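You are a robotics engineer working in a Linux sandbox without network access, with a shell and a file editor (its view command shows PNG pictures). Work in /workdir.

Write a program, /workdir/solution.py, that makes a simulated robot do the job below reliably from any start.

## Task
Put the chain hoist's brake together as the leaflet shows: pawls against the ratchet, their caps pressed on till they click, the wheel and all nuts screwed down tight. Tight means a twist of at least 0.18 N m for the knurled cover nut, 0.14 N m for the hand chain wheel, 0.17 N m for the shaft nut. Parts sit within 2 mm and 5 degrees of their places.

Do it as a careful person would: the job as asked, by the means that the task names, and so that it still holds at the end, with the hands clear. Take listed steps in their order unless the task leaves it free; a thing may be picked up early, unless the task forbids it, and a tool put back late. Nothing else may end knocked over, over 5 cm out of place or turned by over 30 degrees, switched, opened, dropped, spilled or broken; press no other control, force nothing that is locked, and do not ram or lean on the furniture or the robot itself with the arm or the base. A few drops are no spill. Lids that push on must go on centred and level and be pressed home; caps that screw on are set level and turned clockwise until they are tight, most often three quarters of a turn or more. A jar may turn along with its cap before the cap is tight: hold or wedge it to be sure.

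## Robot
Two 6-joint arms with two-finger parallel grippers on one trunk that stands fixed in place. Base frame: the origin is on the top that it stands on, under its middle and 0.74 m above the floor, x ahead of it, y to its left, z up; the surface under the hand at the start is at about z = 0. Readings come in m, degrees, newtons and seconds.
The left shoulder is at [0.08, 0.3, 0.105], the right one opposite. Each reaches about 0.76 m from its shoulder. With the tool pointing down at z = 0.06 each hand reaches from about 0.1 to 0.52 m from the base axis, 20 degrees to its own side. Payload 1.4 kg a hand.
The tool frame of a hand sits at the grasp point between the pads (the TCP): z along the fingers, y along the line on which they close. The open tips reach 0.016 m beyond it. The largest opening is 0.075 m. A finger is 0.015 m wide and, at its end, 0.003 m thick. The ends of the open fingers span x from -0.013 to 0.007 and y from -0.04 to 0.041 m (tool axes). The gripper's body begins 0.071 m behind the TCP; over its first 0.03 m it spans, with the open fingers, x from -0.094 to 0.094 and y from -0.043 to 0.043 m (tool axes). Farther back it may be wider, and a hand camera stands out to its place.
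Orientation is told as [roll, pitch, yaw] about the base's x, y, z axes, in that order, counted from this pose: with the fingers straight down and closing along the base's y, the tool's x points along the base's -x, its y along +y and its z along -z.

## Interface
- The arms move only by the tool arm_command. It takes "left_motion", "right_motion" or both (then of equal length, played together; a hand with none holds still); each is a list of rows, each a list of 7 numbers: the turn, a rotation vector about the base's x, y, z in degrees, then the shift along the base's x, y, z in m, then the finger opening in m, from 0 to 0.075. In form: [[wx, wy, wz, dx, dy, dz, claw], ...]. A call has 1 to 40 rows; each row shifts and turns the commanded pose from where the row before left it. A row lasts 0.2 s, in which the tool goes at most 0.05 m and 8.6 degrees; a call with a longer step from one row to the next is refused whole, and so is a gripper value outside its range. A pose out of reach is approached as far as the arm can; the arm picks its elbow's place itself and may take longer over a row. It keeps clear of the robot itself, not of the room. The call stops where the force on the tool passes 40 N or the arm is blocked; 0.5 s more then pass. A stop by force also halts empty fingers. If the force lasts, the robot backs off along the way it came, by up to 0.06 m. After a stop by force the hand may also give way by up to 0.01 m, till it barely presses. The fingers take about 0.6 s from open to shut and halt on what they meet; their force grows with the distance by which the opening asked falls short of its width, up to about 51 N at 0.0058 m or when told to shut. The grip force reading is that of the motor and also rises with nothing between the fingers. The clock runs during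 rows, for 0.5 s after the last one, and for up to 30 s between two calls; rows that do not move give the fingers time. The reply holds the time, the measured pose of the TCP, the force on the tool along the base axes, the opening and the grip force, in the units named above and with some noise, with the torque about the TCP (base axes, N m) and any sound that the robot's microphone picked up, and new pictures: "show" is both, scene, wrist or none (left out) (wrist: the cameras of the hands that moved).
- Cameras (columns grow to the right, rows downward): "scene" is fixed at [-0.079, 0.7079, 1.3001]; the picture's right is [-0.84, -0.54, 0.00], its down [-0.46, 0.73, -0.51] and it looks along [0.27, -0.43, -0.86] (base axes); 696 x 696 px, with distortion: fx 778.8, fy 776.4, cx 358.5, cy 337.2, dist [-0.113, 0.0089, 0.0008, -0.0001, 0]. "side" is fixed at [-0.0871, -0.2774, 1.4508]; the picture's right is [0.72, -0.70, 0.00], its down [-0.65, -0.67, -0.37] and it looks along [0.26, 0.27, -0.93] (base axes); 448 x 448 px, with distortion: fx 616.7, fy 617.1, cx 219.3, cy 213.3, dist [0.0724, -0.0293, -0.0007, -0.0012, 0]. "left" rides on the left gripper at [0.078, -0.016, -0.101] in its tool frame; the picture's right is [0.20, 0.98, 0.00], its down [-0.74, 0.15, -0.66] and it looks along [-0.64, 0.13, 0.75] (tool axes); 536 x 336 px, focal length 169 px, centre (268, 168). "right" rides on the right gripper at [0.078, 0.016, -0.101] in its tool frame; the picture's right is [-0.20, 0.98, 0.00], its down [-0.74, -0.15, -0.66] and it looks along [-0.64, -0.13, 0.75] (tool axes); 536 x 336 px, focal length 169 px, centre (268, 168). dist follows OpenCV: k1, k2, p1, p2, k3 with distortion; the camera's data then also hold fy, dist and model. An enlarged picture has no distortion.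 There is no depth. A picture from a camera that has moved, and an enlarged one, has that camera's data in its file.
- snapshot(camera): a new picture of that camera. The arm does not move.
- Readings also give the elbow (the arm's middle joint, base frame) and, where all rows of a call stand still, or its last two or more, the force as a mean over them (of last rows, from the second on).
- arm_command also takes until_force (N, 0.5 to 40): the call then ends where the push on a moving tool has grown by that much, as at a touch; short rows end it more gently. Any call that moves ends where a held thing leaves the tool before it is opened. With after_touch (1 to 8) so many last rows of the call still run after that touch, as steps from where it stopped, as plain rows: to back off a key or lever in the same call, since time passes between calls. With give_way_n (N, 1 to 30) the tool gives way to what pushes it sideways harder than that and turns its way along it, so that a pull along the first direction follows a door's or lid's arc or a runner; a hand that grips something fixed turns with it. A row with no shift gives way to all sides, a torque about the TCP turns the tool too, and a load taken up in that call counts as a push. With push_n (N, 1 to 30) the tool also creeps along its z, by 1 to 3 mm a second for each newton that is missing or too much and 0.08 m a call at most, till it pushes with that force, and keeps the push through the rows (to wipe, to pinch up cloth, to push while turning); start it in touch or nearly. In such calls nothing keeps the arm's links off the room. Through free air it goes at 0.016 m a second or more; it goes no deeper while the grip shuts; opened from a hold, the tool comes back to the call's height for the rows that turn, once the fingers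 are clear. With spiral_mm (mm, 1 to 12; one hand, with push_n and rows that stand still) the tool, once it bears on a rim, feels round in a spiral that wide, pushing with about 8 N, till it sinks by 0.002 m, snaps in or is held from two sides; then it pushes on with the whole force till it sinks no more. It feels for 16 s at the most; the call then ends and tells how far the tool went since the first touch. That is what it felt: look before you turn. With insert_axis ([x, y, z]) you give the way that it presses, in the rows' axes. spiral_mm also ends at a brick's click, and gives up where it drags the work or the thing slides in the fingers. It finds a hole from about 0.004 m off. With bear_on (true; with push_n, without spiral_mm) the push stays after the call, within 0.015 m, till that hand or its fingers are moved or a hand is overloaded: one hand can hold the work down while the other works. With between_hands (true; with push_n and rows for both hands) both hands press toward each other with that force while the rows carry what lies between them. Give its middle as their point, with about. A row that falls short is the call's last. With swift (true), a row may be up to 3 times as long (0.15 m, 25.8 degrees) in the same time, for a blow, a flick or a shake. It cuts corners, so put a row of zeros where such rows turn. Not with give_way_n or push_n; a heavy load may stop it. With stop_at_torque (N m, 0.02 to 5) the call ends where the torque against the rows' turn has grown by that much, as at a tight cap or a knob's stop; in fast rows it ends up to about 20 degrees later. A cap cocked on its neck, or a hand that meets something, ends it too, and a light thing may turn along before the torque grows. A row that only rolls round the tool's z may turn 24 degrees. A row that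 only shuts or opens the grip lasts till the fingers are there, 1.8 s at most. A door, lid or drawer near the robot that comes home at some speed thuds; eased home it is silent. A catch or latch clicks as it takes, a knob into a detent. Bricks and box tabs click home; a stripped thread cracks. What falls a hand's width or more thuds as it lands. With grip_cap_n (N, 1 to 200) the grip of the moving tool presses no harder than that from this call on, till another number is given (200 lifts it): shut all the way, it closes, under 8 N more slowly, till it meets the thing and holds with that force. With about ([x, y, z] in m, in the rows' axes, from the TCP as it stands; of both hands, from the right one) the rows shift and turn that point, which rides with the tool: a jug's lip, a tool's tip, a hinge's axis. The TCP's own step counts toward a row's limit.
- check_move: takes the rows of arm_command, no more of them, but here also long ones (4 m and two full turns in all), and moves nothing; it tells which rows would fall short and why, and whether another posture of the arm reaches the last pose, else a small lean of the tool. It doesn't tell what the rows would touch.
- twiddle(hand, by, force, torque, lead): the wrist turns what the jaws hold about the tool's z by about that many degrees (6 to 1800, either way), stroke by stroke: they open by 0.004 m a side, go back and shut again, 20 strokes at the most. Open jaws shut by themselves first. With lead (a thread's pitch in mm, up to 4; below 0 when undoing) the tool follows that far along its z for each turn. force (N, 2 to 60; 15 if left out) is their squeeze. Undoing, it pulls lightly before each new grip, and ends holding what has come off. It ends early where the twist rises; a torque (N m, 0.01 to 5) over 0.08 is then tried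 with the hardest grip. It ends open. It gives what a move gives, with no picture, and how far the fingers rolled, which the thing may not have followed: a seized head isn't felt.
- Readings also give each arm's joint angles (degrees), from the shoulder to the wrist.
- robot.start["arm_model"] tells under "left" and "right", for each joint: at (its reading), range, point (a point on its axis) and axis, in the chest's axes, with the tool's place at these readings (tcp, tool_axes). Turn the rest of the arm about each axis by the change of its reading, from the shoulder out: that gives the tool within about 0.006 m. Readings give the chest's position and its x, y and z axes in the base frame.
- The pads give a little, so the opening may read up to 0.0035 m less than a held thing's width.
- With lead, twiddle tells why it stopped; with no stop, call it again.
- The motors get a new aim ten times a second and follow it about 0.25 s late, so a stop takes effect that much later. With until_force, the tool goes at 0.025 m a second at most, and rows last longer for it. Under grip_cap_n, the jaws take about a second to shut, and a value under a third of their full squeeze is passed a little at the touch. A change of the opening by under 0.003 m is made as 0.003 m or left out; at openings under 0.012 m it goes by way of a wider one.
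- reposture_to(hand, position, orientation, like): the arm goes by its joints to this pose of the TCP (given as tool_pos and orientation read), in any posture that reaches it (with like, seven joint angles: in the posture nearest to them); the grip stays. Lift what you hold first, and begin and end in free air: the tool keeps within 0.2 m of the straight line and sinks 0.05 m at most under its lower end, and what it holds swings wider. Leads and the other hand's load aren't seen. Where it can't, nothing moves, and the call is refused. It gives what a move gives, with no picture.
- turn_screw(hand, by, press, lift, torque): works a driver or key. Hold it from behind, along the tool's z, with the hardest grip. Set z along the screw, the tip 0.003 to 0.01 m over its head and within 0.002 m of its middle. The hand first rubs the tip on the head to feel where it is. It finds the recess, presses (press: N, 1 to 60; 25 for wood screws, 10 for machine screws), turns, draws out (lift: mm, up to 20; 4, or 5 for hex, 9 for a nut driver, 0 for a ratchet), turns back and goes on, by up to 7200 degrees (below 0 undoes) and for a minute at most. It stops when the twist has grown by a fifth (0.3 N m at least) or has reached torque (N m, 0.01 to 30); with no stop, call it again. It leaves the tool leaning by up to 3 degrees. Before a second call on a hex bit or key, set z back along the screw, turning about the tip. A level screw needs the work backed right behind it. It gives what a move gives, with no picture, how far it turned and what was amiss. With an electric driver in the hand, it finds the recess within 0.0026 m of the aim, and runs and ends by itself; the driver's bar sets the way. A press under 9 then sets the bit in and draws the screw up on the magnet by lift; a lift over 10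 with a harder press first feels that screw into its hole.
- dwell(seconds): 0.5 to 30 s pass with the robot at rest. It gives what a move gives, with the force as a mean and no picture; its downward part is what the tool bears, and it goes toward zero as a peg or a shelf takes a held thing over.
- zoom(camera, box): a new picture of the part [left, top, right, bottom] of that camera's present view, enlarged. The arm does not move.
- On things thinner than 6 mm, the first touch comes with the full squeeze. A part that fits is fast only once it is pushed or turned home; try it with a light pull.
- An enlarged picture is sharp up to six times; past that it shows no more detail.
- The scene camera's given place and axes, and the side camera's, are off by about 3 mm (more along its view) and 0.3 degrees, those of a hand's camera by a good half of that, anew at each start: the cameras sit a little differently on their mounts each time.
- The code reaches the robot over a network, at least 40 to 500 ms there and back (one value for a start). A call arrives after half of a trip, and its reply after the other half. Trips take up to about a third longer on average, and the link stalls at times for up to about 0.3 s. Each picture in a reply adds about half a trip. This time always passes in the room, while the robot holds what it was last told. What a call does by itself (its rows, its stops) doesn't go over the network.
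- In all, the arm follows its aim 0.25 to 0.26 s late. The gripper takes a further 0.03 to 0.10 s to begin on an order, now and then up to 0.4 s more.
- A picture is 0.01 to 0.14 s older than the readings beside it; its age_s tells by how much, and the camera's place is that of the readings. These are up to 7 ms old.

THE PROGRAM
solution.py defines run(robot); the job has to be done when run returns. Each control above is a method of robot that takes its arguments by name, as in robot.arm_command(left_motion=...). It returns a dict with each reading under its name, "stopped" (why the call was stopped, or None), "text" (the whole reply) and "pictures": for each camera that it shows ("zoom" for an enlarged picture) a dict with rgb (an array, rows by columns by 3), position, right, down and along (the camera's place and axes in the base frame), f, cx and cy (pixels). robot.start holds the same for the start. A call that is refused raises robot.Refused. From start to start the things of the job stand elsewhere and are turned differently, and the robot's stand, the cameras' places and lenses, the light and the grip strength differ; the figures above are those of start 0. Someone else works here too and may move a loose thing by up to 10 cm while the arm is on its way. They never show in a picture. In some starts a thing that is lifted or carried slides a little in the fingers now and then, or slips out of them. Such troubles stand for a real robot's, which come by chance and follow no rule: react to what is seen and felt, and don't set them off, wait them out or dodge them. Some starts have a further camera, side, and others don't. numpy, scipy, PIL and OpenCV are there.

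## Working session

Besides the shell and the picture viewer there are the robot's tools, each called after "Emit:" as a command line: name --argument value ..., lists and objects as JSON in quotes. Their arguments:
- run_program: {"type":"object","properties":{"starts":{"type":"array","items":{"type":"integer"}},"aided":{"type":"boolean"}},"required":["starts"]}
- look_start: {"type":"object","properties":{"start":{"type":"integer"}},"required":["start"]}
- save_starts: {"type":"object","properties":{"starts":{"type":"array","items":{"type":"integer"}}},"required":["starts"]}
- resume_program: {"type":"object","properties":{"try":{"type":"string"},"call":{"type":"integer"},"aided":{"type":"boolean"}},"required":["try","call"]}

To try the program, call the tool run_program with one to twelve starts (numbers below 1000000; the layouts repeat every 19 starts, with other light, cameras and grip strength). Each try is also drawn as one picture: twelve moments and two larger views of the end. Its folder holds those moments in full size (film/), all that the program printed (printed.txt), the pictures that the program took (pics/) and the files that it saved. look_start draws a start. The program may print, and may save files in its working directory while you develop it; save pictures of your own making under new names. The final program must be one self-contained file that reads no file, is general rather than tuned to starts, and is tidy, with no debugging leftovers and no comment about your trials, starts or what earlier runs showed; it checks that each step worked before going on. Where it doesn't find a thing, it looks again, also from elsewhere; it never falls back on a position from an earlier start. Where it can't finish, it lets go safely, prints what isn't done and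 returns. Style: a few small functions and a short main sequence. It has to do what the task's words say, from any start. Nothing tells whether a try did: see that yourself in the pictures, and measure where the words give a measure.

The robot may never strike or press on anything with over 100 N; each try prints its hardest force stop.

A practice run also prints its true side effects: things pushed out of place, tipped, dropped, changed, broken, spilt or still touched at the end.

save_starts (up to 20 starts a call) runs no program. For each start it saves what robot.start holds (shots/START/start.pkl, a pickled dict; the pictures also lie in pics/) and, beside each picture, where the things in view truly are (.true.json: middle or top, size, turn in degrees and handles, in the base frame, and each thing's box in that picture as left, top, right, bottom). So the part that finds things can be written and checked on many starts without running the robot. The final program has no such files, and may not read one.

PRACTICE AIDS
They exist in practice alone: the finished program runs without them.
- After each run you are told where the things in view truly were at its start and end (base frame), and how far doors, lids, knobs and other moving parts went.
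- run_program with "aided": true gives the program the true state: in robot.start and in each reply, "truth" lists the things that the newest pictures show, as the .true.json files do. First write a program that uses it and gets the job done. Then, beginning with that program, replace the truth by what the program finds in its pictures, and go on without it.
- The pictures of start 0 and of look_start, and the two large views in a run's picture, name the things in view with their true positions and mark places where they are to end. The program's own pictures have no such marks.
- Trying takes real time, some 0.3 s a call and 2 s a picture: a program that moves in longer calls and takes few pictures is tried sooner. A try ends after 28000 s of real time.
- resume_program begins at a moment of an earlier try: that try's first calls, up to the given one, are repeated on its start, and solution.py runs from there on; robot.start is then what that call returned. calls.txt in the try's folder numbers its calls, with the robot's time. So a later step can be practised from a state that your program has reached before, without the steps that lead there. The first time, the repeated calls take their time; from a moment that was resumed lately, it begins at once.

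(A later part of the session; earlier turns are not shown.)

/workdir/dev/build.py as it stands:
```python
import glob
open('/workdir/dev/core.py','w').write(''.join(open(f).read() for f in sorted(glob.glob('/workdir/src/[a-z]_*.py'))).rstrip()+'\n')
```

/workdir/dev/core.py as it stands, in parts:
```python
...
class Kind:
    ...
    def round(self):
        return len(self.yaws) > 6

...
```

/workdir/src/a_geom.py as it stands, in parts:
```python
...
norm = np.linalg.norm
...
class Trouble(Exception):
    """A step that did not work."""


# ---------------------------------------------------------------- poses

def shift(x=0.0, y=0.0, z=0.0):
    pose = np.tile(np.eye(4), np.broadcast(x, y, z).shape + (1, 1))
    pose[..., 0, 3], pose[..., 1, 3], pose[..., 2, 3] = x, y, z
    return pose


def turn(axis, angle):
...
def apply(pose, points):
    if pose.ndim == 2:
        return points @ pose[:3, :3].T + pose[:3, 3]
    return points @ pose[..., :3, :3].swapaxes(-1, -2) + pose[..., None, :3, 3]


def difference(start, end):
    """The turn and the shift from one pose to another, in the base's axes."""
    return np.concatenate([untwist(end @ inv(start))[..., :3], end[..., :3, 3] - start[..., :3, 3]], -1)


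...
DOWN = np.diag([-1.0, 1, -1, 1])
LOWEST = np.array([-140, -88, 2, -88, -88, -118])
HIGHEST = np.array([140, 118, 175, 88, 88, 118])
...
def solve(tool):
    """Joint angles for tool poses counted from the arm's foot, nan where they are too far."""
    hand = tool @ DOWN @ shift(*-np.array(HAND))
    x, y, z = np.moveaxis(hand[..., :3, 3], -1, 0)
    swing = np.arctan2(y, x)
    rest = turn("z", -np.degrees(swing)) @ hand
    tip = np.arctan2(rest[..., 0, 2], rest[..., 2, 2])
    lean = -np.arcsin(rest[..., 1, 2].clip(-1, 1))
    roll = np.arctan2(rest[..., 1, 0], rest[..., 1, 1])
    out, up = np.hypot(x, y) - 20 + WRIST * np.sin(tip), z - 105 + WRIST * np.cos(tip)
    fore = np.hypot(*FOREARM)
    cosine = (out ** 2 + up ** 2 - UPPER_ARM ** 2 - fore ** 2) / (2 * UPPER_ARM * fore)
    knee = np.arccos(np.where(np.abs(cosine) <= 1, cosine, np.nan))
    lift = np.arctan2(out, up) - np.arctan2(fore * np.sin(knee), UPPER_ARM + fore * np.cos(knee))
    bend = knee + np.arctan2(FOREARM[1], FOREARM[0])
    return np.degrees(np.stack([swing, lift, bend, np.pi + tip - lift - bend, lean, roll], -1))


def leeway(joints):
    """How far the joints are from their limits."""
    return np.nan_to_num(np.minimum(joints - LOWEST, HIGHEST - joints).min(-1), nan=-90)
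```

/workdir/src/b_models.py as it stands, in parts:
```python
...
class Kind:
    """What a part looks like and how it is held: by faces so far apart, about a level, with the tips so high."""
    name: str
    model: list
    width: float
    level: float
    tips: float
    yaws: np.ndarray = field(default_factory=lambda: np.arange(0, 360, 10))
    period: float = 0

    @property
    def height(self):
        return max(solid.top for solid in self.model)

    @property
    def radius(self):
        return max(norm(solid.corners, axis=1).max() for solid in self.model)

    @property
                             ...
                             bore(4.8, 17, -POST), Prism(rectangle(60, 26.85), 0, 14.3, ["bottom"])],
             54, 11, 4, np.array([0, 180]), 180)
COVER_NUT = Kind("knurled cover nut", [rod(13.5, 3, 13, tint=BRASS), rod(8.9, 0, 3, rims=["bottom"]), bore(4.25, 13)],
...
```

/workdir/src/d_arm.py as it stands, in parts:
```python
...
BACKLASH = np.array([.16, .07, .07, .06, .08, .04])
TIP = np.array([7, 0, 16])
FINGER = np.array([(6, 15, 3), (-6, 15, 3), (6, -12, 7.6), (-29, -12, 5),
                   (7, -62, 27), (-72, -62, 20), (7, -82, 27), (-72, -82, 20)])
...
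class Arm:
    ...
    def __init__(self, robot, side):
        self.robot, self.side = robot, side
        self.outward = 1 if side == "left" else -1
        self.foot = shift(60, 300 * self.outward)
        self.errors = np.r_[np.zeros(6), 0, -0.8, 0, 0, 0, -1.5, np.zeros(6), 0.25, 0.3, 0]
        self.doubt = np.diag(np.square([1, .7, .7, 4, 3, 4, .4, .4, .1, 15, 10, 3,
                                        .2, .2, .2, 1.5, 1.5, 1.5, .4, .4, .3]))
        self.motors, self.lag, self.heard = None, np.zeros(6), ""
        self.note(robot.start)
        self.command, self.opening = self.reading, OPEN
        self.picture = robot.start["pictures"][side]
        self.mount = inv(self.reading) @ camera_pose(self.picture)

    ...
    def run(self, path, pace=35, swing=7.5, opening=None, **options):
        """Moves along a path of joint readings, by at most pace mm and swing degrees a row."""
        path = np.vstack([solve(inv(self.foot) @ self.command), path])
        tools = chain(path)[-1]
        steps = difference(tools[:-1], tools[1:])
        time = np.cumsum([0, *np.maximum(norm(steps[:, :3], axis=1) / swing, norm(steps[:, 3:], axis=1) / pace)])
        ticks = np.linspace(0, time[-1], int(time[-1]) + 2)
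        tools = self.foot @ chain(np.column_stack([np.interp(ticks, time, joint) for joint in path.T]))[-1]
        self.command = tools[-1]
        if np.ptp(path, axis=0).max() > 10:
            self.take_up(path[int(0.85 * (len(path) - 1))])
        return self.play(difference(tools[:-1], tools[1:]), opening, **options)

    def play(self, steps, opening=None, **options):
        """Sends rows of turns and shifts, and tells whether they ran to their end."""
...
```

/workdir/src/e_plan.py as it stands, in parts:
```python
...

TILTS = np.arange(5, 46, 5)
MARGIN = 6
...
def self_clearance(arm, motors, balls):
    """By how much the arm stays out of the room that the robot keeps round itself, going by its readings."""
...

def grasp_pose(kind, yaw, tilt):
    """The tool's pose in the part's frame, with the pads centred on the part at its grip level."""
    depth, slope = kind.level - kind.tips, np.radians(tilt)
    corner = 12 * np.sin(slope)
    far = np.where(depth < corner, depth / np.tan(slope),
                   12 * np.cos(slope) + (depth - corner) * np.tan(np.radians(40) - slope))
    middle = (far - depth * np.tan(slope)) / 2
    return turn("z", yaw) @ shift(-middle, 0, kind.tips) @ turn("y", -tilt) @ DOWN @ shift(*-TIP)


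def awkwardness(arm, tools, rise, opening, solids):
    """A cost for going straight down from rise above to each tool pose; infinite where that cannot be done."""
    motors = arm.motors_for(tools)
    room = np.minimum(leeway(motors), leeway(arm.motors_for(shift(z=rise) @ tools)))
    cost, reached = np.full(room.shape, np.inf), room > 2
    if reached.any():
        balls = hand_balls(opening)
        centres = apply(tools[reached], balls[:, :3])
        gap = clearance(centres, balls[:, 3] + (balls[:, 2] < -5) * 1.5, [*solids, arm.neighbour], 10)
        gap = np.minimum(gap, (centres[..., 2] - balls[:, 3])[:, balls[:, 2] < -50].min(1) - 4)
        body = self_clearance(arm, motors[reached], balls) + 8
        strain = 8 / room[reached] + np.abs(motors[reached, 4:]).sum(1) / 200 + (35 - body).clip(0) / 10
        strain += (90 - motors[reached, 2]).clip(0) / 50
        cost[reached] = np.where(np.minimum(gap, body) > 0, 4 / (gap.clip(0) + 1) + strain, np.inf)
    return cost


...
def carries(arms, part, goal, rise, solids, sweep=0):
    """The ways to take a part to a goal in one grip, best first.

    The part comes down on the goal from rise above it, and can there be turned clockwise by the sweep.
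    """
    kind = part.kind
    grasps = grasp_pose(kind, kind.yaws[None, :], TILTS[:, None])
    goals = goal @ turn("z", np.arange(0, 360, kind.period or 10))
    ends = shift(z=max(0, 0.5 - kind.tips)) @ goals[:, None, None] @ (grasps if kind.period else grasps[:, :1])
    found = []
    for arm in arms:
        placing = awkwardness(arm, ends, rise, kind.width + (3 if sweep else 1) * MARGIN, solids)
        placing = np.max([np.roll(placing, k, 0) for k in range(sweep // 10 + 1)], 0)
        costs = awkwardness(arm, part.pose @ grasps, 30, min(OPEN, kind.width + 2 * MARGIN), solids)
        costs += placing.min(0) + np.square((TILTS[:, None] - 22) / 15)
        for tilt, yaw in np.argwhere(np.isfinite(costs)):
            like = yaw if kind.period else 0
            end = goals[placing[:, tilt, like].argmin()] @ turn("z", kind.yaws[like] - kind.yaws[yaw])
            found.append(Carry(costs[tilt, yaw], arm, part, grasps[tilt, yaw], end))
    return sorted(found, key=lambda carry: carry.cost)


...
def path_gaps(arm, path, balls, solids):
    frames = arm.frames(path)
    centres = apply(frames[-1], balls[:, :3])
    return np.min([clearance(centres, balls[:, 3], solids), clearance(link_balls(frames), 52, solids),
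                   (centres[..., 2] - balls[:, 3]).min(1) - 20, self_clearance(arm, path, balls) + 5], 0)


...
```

Emit:
run_program --starts '[14]'

```text
start 14: the program crashed; ended at 30 s after 17 calls; force stops 0; side effects: none; picture: runs/035_start14/film.png
truly, at the start (base frame, m): brake hub middle [0.325, 0.239, 0.03], turned -109.0 degrees; friction disc middle [0.411, 0.212, 0.023], turned -109.0 degrees; friction disc middle [0.383, 0.131, 0.023], turned -109.0 degrees; bronze bush middle [0.299, 0.164, 0.024], turned -109.0 degrees; ratchet ring middle [0.353, 0.047, 0.024], turned -109.0 degrees; check washer middle [0.274, 0.093, 0.023], turned -109.0 degrees; pawl middle [0.138, -0.2, 0.004], turned -115.0 degrees; pawl middle [0.238, -0.393, 0.004], turned -84.0 degrees; wheel guard middle [0.57, -0.414, 0.009], turned 26.0 degrees; pawl cap middle [0.129, -0.459, 0.006], turned 89.0 degrees; knurled cover nut middle [0.182, -0.386, 0.007], turned 152.0 degrees; pawl cap middle [0.149, -0.54, 0.006], turned 99.0 degrees; knurled cover nut middle [0.425, -0.56, 0.007], turned -48.0 degrees; hand chain wheel middle [0.397, -0.343, 0.02], turned -106.0 degrees; shaft nut middle [0.237, -0.167, 0.006], turned 16.0 degrees; brake parts rest middle [0.339, 0.144, 0.011], turned -109.0 degrees
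truly, at the end (base frame, m): brake hub middle [0.325, 0.239, 0.03], turned -109.0 degrees; friction disc middle [0.411, 0.212, 0.023], turned -109.0 degrees; friction disc middle [0.383, 0.131, 0.023], turned -109.0 degrees; bronze bush middle [0.299, 0.164, 0.024], turned -109.0 degrees; ratchet ring middle [0.353, 0.047, 0.024], turned -109.0 degrees; check washer middle [0.274, 0.093, 0.023], turned -109.0 degrees; pawl middle [0.138, -0.2, 0.004], turned -115.0 degrees; pawl middle [0.238, -0.393, 0.004], turned -84.0 degrees; wheel guard middle [0.57, -0.414, 0.009], turned 26.0 degrees; pawl cap middle [0.129, -0.459, 0.006], turned 89.0 degrees; knurled cover nut middle [0.182, -0.386, 0.007], turned 152.0 degrees; pawl cap middle [0.149, -0.54, 0.006], turned 99.0 degrees; knurled cover nut middle [0.425, -0.56, 0.007], turned -48.0 degrees; hand chain wheel middle [0.397, -0.343, 0.02], turned -106.0 degrees; shaft nut middle [0.237, -0.167, 0.006], turned 16.0 degrees; brake parts rest middle [0.339, 0.144, 0.011], turned -109.0 degrees
Traceback (most recent call last):
  File "solution.py", line 16, in run
    b.make_way()
    ~~~~~~~~~~^^
  File "/workdir/dev/core.py", line 1060, in make_way
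    self.drive(other, shift(90, 630 * other.outward, 140) @ turn("z", 85 * other.outward) @ DOWN, OPEN)
    ~~~~~~~~~~^^^^^^^^^^^^^^^^^^^^^^^^^^^^^^^^^^^^^^^^^^^^^^^^^^^^^^^^^^^^^^^^^^^^^^^^^^^^^^^^^^^^^^^^^
  File "/workdir/dev/core.py", line 1074, in drive
    path = plan_path(arm, arm.motors_for(tool), balls, self.solids(held), 18 if held else 28)
  File "/workdir/dev/core.py", line 922, in plan_path
    best = rated(straight)
  File "/workdir/dev/core.py", line 912, in rated
    legs = [np.linspace(a, b, int(np.abs(b - a).max() / 2.5) + 2)[1:] for a, b in zip(corners, corners[1:])]
                              ~~~^^^^^^^^^^^^^^^^^^^^^^^^^^^
ValueError: cannot convert float NaN to integer
```

```bash
cd /workdir; grep -v " found " runs/035_start14/dev.txt | cut -d' ' -f3- | cut -c1-700; tail -3 runs/035_start14/printed.txt
```

```text
T [-56.5   30.77  72.84  32.23  -2.88  -4.74] [-56.5   31.7   62.27  41.87  -2.88  -4.74]
T at [-56.52  43.78  24.5   67.48  -3.03  -4.85] [ 356.  -156.8  239.3] [ 355.92 -155.56  239.59]
T every row is in reach
T -13 [-56.65  39.27  36.69  60.41  -3.02  -4.73] [ 354.9 -157.5  222.9] [56.6, 39.3, 0.0, 36.7, 60.4, 87.0, -4.8]
T 13 [-56.59  43.32  25.49  66.54  -3.02  -4.77] [ 356.1 -158.2  239.8] [56.6, 43.1, 0.0, 25.9, 66.3, 87.0, -4.8]
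T 13 [-56.6   45.3   20.13  69.82  -3.02  -4.75] [ 354.9 -156.6  245.6] [56.6, 45.3, 0.0, 20.2, 69.8, 87.0, -4.8]
T 13 [-56.53  46.2   17.65  71.51  -3.06  -4.81] [ 354.4 -154.7  247.8] [56.5, 46.3, 0.0, 17.4, 71.6, 87.0, -4.8]
T [-72.1   30.82  72.83  32.06  -1.92  -5.73] [-72.1   31.74  62.27  41.69  -1.92  -5.73]
T at [-72.09  46.54  17.04  72.56  -1.94  -5.35] [ 224.4 -213.6  245.7] [ 226.1  -218.02  239.59]
T every row is in reach
T -13 [-72.18  40.04  32.42  63.47  -1.86  -5.33] [ 224.3 -215.5  235. ] [72.2, 39.9, 0.0, 32.7, 63.3, 88.1, -5.4]
T 13 [-72.24  45.01  19.93  70.28  -1.82  -5.37] [ 224.  -216.   248.3] [72.2, 45.3, 0.0, 19.4, 70.6, 88.1, -5.4]
T 13 [-72.24  45.14  19.65  70.43  -1.82  -5.37] [ 224.  -216.   248.4] [72.2, 45.3, 0.0, 19.4, 70.6, 88.1, -5.4]
T 13 [-72.22    nan    nan    nan  -1.85  -5.37] [ 223.9 -215.2  251. ] [72.2, 46.1, 0.0, 17.2, 71.8, 88.1, -5.4]
    legs = [np.linspace(a, b, int(np.abs(b - a).max() / 2.5) + 2)[1:] for a, b in zip(corners, corners[1:])]
                              ~~~^^^^^^^^^^^^^^^^^^^^^^^^^^^
ValueError: cannot convert float NaN to integer
```

```bash
cd /workdir; cat > dev/dev_scan.py <<'E'
import sys,re,glob,numpy as np
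for f in sorted(glob.glob(f'/workdir/runs/{sys.argv[1]}_*/moves.txt')):
    last={};ctx='';n=0
    for l in open(f):
        if l.startswith('#'):
            if re.match('# (FETCH|RELAY|REGRIP|TROUBLE|DONE)',l): ctx=l[2:45].strip()
            continue
        m=re.match(r'(\d+) \S+ (\w) (\d+) (\[.*?\]) \S+ (\{.*?\}) -> (\[.*?\]) F (\[.*?\])',l)
        if not m: continue
        c,p=np.array(eval(m[4])),np.array(eval(m[6]))
        if m[2] in last and m[5]=='{}' and 'stopped' not in l and last[m[2]][1]:
            d=p-last[m[2]][0]-c[3:]
            if np.linalg.norm(d)>float(sys.argv[2])+0.01*np.linalg.norm(c[3:]) and n<6: n+=1;print(f.split('/')[-2],m[1],m[2],c[3:].round(),'dev',d.round(),'at',p.round(),'F',m[7],ctx)
        last[m[2]]=(p,m[5]=='{}' and 'stopped' not in l)
E
python3 dev/dev_scan.py 031 11 | cut -c1-190
```

```text
031_start0 585 l [ 1.  1. 43.] dev [ -5.   6. -14.] at [335.  25. 127.] F [-1.6, 0.4, -1.7] FETCH pawl cap left 5.2 tilt 35
031_start1 299 l [-246.  442.   -3.] dev [20. -7. 11.] at [138. 599. 157.] F [-0.7, -4.5, -2.1] TROUBLE there is no way to grip the pawl pa
031_start13 335 l [  4.  -1. -32.] dev [-4.  2. 27.] at [  51. -167.   76.] F [0.2, 1.3, 0.6] FETCH pawl left 4.4 tilt 30
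031_start13 339 l [ -4.  -0. -14.] dev [ 4.  0. 13.] at [  53. -167.   73.] F [-0.3, -0.2, 1.1] FETCH pawl left 4.4 tilt 30
031_start13 341 l [ -5.  -0. -16.] dev [ 5.  0. 16.] at [  53. -167.   72.] F [0.9, -0.1, 0.9] FETCH pawl left 4.4 tilt 30
031_start13 343 l [ -7.  -0. -18.] dev [ 7.  0. 18.] at [  53. -167.   72.] F [0.4, 0.8, 0.3] FETCH pawl left 4.4 tilt 30
031_start13 355 l [ -0.  -2. -41.] dev [-1.  2. 29.] at [  52. -167.   77.] F [0.2, -0.6, 1.8] FETCH pawl left 4.4 tilt 20
031_start13 359 l [ -4.  -0. -14.] dev [ 4.  0. 14.] at [  53. -168.   72.] F [-0.3, 0.3, 0.3] FETCH pawl left 4.4 tilt 20
031_start14 260 l [ 1.  2. 40.] dev [ -5.  14. -16.] at [ 351. -140.  153.] F [-3.5, 3.3, -1.6] FETCH friction disc left 3.9 tilt 35
031_start14 266 l [ -6.  15. -17.] dev [ 4. -8.  8.] at [ 350. -133.  144.] F [0.6, -1.8, 4.4] TROUBLE the friction disc does not sit righ
031_start2 537 l [ 1.  1. 53.] dev [-12.  10. -20.] at [323. 145. 129.] F [0.6, -0.8, -1.8] FETCH pawl cap left 2.0 tilt 30
031_start3 405 l [362. 283.  80.] dev [-319. -274.  -90.] at [  35. -171.   43.] F [-0.3, -3.9, 1.2] FETCH pawl cap left 3.9 tilt 25
031_start3 421 l [ 0.  0. 52.] dev [  3.  -3. -15.] at [359.  99. 155.] F [-3.8, 2.4, -3.0] FETCH pawl cap left 3.9 tilt 25
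031_start3 430 l [ 1.  1. 52.] dev [  3.  -2. -14.] at [359. 101. 156.] F [-3.0, 2.0, -2.4] FETCH pawl cap left 3.9 tilt 25
031_start3 439 l [ 1.  1. 52.] dev [  3.  -2. -15.] at [359. 100. 154.] F [-3.8, 2.3, -2.5] FETCH pawl cap left 3.9 tilt 25
031_start5 475 l [ 0.  1. 52.] dev [  2.  -1. -18.] at [406.  46. 159.] F [-3.7, 1.8, -3.0] FETCH pawl cap left 2.3 tilt 30
031_start5 573 l [ 0.  1. 30.] dev [ -2.   5. -11.] at [ 346. -154.   77.] F [-0.1, 0.3, -5.9] FETCH hand chain wheel left 4.2 tilt 40
```

```bash
cd /workdir; python3 - <<'E'
def sub(f,*pairs):
    s=open('src/'+f).read()
    for a,b in zip(pairs[::2],pairs[1::2]):
        assert s.count(a)==1,(f,a,s.count(a))
        s=s.replace(a,b)
    open('src/'+f,'w').write(s)
open('dev/sub.py','w').write('''def sub(f,*pairs):
    s=open('/workdir/src/'+f).read()
    for a,b in zip(pairs[::2],pairs[1::2]):
        assert s.count(a)==1,(f,a,s.count(a))
        s=s.replace(a,b)
    open('/workdir/src/'+f,'w').write(s)
''')
sub('a_geom.py',
"LOWEST = np.array([-140, -88, 2, -88, -88, -118])","LOWEST = np.array([-140, -88, 24, -88, -88, -118])",
'''counted from the arm's foot, nan where they are too far."""''','''counted from the arm's foot. For a pose that is too far, the arm is straight."""''',
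"np.arccos(np.where(np.abs(cosine) <= 1, cosine, np.nan))","np.arccos(cosine.clip(-1, 1))",
"np.nan_to_num(np.minimum(joints - LOWEST, HIGHEST - joints).min(-1), nan=-90)","np.minimum(joints - LOWEST, HIGHEST - joints).min(-1)")
sub('b_models.py',
'''with the tips so high."""''','''with the tips so high,
    from these sides and so far off its middle."""''',
"    period: float = 0\n","    period: float = 0\n    offsets: np.ndarray = 0\n",
"54, 11, 4, np.array([0, 180]), 180)","54, 11, 4, np.tile([0, 180], 3), 180, np.repeat([0, -45, 45], 2))")
sub('d_arm.py',
"TIP = np.array([7, 0, 16])\n","PAD = np.vstack([np.linspace(a, b) for a, b in itertools.pairwise([(7, 0, -4), (7, 0, 16), (-5, 0, 16), (-22, 0, -4)])])\n",
'''        self.motors, self.lag, self.heard = None, np.zeros(6), ""\n''','''        self.motors, self.lag, self.heard, self.caution = None, np.zeros(6), "", 0\n''',
'''        return self.play(difference(tools[:-1], tools[1:]), opening, **options)
''','''        free = self.play(difference(tools[:-1], tools[1:]), opening, **options)
        if norm(difference(self.command, self.reading)[3:]) > 18 + 0.05 * norm(steps[:, 3:], axis=1).sum():
            self.command, self.caution = self.reading, self.caution + 6
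            raise Blocked(f"the {self.side} arm is kept from its way")
        return free
''')
sub('a_geom.py','''    """A step that did not work."""
''','''    """A step that did not work."""


class Blocked(Trouble):
    """A move that the robot gave up in order to keep clear of itself."""
''')
s=open('src/e_plan.py').read()
a,b=s.index('def grasp_pose'),s.index('def awkwardness')
s=s[:a]+'''def grasp_poses(kind):
    """The tool's poses in the part's frame, by tilt and side, with the pads centred on the part at its grip level."""
    hands = turn("y", -TILTS) @ DOWN
    x, _, z = np.moveaxis(apply(hands, PAD), -1, 0)
    touching = np.where(z < z.min(1, keepdims=True) + kind.level - kind.tips, x, np.nan)
    hands = shift(-(np.nanmin(touching, 1) + np.nanmax(touching, 1)) / 2, 0, kind.tips - z.min(1)) @ hands
    return turn("z", kind.yaws) @ shift(kind.offsets) @ hands[:, None]


'''+s[b:]
open('src/e_plan.py','w').write(s)
sub('e_plan.py',
"TILTS = np.arange(5, 46, 5)","TILTS = np.r_[-40:1:10, 5:46:5]",
"grasps = grasp_pose(kind, kind.yaws[None, :], TILTS[:, None])","grasps = grasp_poses(kind)",
"costs += placing.min(0) + np.square((TILTS[:, None] - 22) / 15)","costs += placing.min(0) + np.square((TILTS[:, None] - 22) / 15) + (TILTS[:, None] > 40) + np.abs(kind.offsets) / 5",
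"self_clearance(arm, path, balls) + 5], 0)","self_clearance(arm, path, balls) + 5 - arm.caution], 0)")
E
python3 dev/build.py; cd dev; export OMP_NUM_THREADS=1; time (python3 t27.py 0 1 2 3 4 5 6 7 8 9 > /tmp/o1.txt & python3 t27.py 10 11 12 13 14 15 16 17 18 > /tmp/o2.txt; wait); cat /tmp/o1.txt /tmp/o2.txt
```

```text
0 pawl:7.0/r35 cap:5.1/l35/g1 wheel:R7.8/r25 nut:7.5/r40
1 pawl:R4.8/r20 wheel:6.7/l40 wheel guard:NONE[ 570. -104.] nut:5.7/l40 nut:6.7/l40
2 pawl:R5.8/r20 wheel:6.7/l40 wheel guard:NONE[582. -61.] nut:5.7/l40 nut:6.1/l40
3 pawl:R5.5/r20 pawl:5.7/r40 cap:4.4/l25/g3 wheel:6.2/l40 nut:5.3/l40 nut:6.0/l40
4 pawl:5.4/r15 pawl:5.4/r10 wheel:6.6/r40 nut:6.9/r30/g3 nut:5.7/r40 nut:6.1/r40
5 pawl:R5.4/r25 wheel:R7.5/r25 nut:5.1/l40 nut:7.9/r40
6 pawl:5.5/r35 wheel:R7.1/r25 nut:5.6/l40 nut:7.0/r45
7 pawl:5.2/r25 wheel:6.6/r40 nut:R16.7/r20/g1 guard:6.3/r40 nut:5.7/r40 nut:5.6/r40
8 wheel:6.7/r45 nut:5.7/r40 nut:5.0/r35
9 pawl:R5.0/r20 wheel:6.7/l40 guard:6.0/r45 nut:6.2/l40 nut:8.8/l45
10 pawl:R6.2/l15 wheel:5.9/l40 guard:5.4/r40 nut:5.7/l40
11 pawl:R5.4/r20 wheel:6.3/l40 nut:8.4/l45 nut:7.2/r40
12 pawl:R5.5/r20 cap:9.0/l45/g4 wheel:6.2/l40 nut:6.0/l40 nut:7.2/r40
13 pawl:R7.1/l20 pawl:5.8/l30/g1 wheel:5.4/r40 nut:5.3/l40
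14 disc:5.6/r40 pawl:5.3/r25 pawl:4.9/l35/g10 wheel:6.7/r40 nut:5.6/r40 nut:6.8/r40
15 pawl:R5.3/r20 wheel:6.0/l40 nut:7.6/r40
16 pawl:5.6/r35 wheel:R7.0/r25 nut:5.3/l40 nut:6.9/r45
17 pawl:6.2/r35 cap:5.7/l35/g-8 wheel:8.4/l45 nut:7.0/r45
18 pawl:5.1/l20 pawl:R17.8/l20/g-7 cap:5.2/l20/g-5 wheel:6.1/l40 nut:6.1/l40
real	0m31.557s
user	0m55.287s
sys	0m0.899s
```

```bash
cd /workdir; grep -h "SEAT" -A1 runs/031_start*/dev.txt | grep -v "^--" | paste - - | grep DONE | sed -E 's/.*SEAT ([0-9.]+) \[([^]]*)\].*DONE ([a-z ]*) \[.*/\3|\1 \2/' | python3 -c "
import sys,collections,numpy as np
D=collections.defaultdict(list)
for l in sys.stdin:
    a,b=l.split('|');D[a].append([float(x) for x in b.split()])
for k,v in D.items():
    v=np.array(v);print(k,len(v),'score',v[:,0].min(),np.median(v[:,0]),'z',v[:,6].min(),v[:,6].max(),'xy',np.hypot(v[:,4],v[:,5]).max().round(1),'tilt',np.hypot(v[:,1],v[:,2]).max().round(1))
"; grep -h " sight " runs/031_start*/dev.txt | awk '{print int($5*20)/20}' | sort -n | uniq -c | tr '\n' ';'; echo; grep -h " held " runs/031_start*/dev.txt | awk '{print int($5*20)/20}' | sort -n | uniq -c | tr '\n' ';';  echo; grep -h "TROUBLE" runs/031_start*/dev.txt | cut -d' ' -f4- | sed 's/\[.*//' | sort | uniq -c
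```

```text
brake hub 12 score 0.75 0.8 z -0.59 0.22 xy 0.4 tilt 0.4
friction disc 22 score 0.76 0.835 z -0.9 0.62 xy 1.1 tilt 0.6
bronze bush 12 score 0.58 0.635 z -0.71 0.68 xy 0.7 tilt 0.4
ratchet ring 11 score 0.63 0.66 z 0.18 0.82 xy 1.1 tilt 0.3
pawl 17 score 0.57 0.73 z 0.11 1.17 xy 0.6 tilt 7.6
pawl cap 14 score 0.7 0.735 z -0.28 0.55 xy 0.9 tilt 0.6
hand chain wheel 5 score 0.65 0.66 z -0.26 -0.04 xy 0.6 tilt 0.2
check washer 5 score 0.68 0.77 z -0.9 -0.23 xy 0.6 tilt 0.3
shaft nut 4 score 0.81 0.81 z -0.52 -0.3 xy 0.3 tilt 0.3
wheel guard 3 score 0.79 0.8 z -0.17 0.24 xy 0.8 tilt 0.3
knurled cover nut 6 score 0.74 0.79 z -0.64 0.9 xy 1.0 tilt 0.7
      1 0;      1 0.1;      1 0.15;      3 0.2;      2 0.25;      4 0.3;      4 0.35;      4 0.4;      5 0.45;      9 0.5;     16 0.55;     27 0.6;     51 0.65;     74 0.7;     97 0.75;    104 0.8;     45 0.85;      2 0.9;
      1 -0.85;      1 -0.65;      1 -0.45;      1 -0.2;      1 0;      1 0.15;      1 0.25;      3 0.4;      1 0.45;      1 0.5;      8 0.55;     13 0.6;     32 0.65;     20 0.7;     56 0.75;     82 0.8;     43 0.85;      4 0.9;      1 1.25;
      1 the friction disc does not sit right friction disc 
      1 the hand chain wheel came out of the hand hand chain wheel 
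      1 the hand chain wheel does not go over its pin hand chain wheel 
      1 the hand chain wheel is not on its thread hand chain wheel 
      4 the left arm does not get to where it is sent pawl 
      1 the left arm was stopped on its way: stopped in row 5 (left hand): the held thing left the tool; the commanded pose is now the measured one ratchet ring 
      2 the pawl cap does not click pawl cap 
      8 the pawl cap is not where it was pawl cap 
      9 the pawl does not sit right pawl 
      1 the pawl is not in the hand pawl 
      2 the pawl is not where it was pawl 
      1 the pawl lies askew in the hand pawl 
      2 there is no free path for the left arm pawl cap 
      7 there is no way to grip the friction disc friction disc 
      7 there is no way to grip the hand chain wheel hand chain wheel 
      6 there is no way to grip the pawl cap pawl cap 
     16 there is no way to grip the pawl pawl 
      7 there is no way to grip the ratchet ring ratchet ring 
      8 there is no way to grip the shaft nut shaft nut 
      8 there is no way to grip the wheel guard wheel guard 
```

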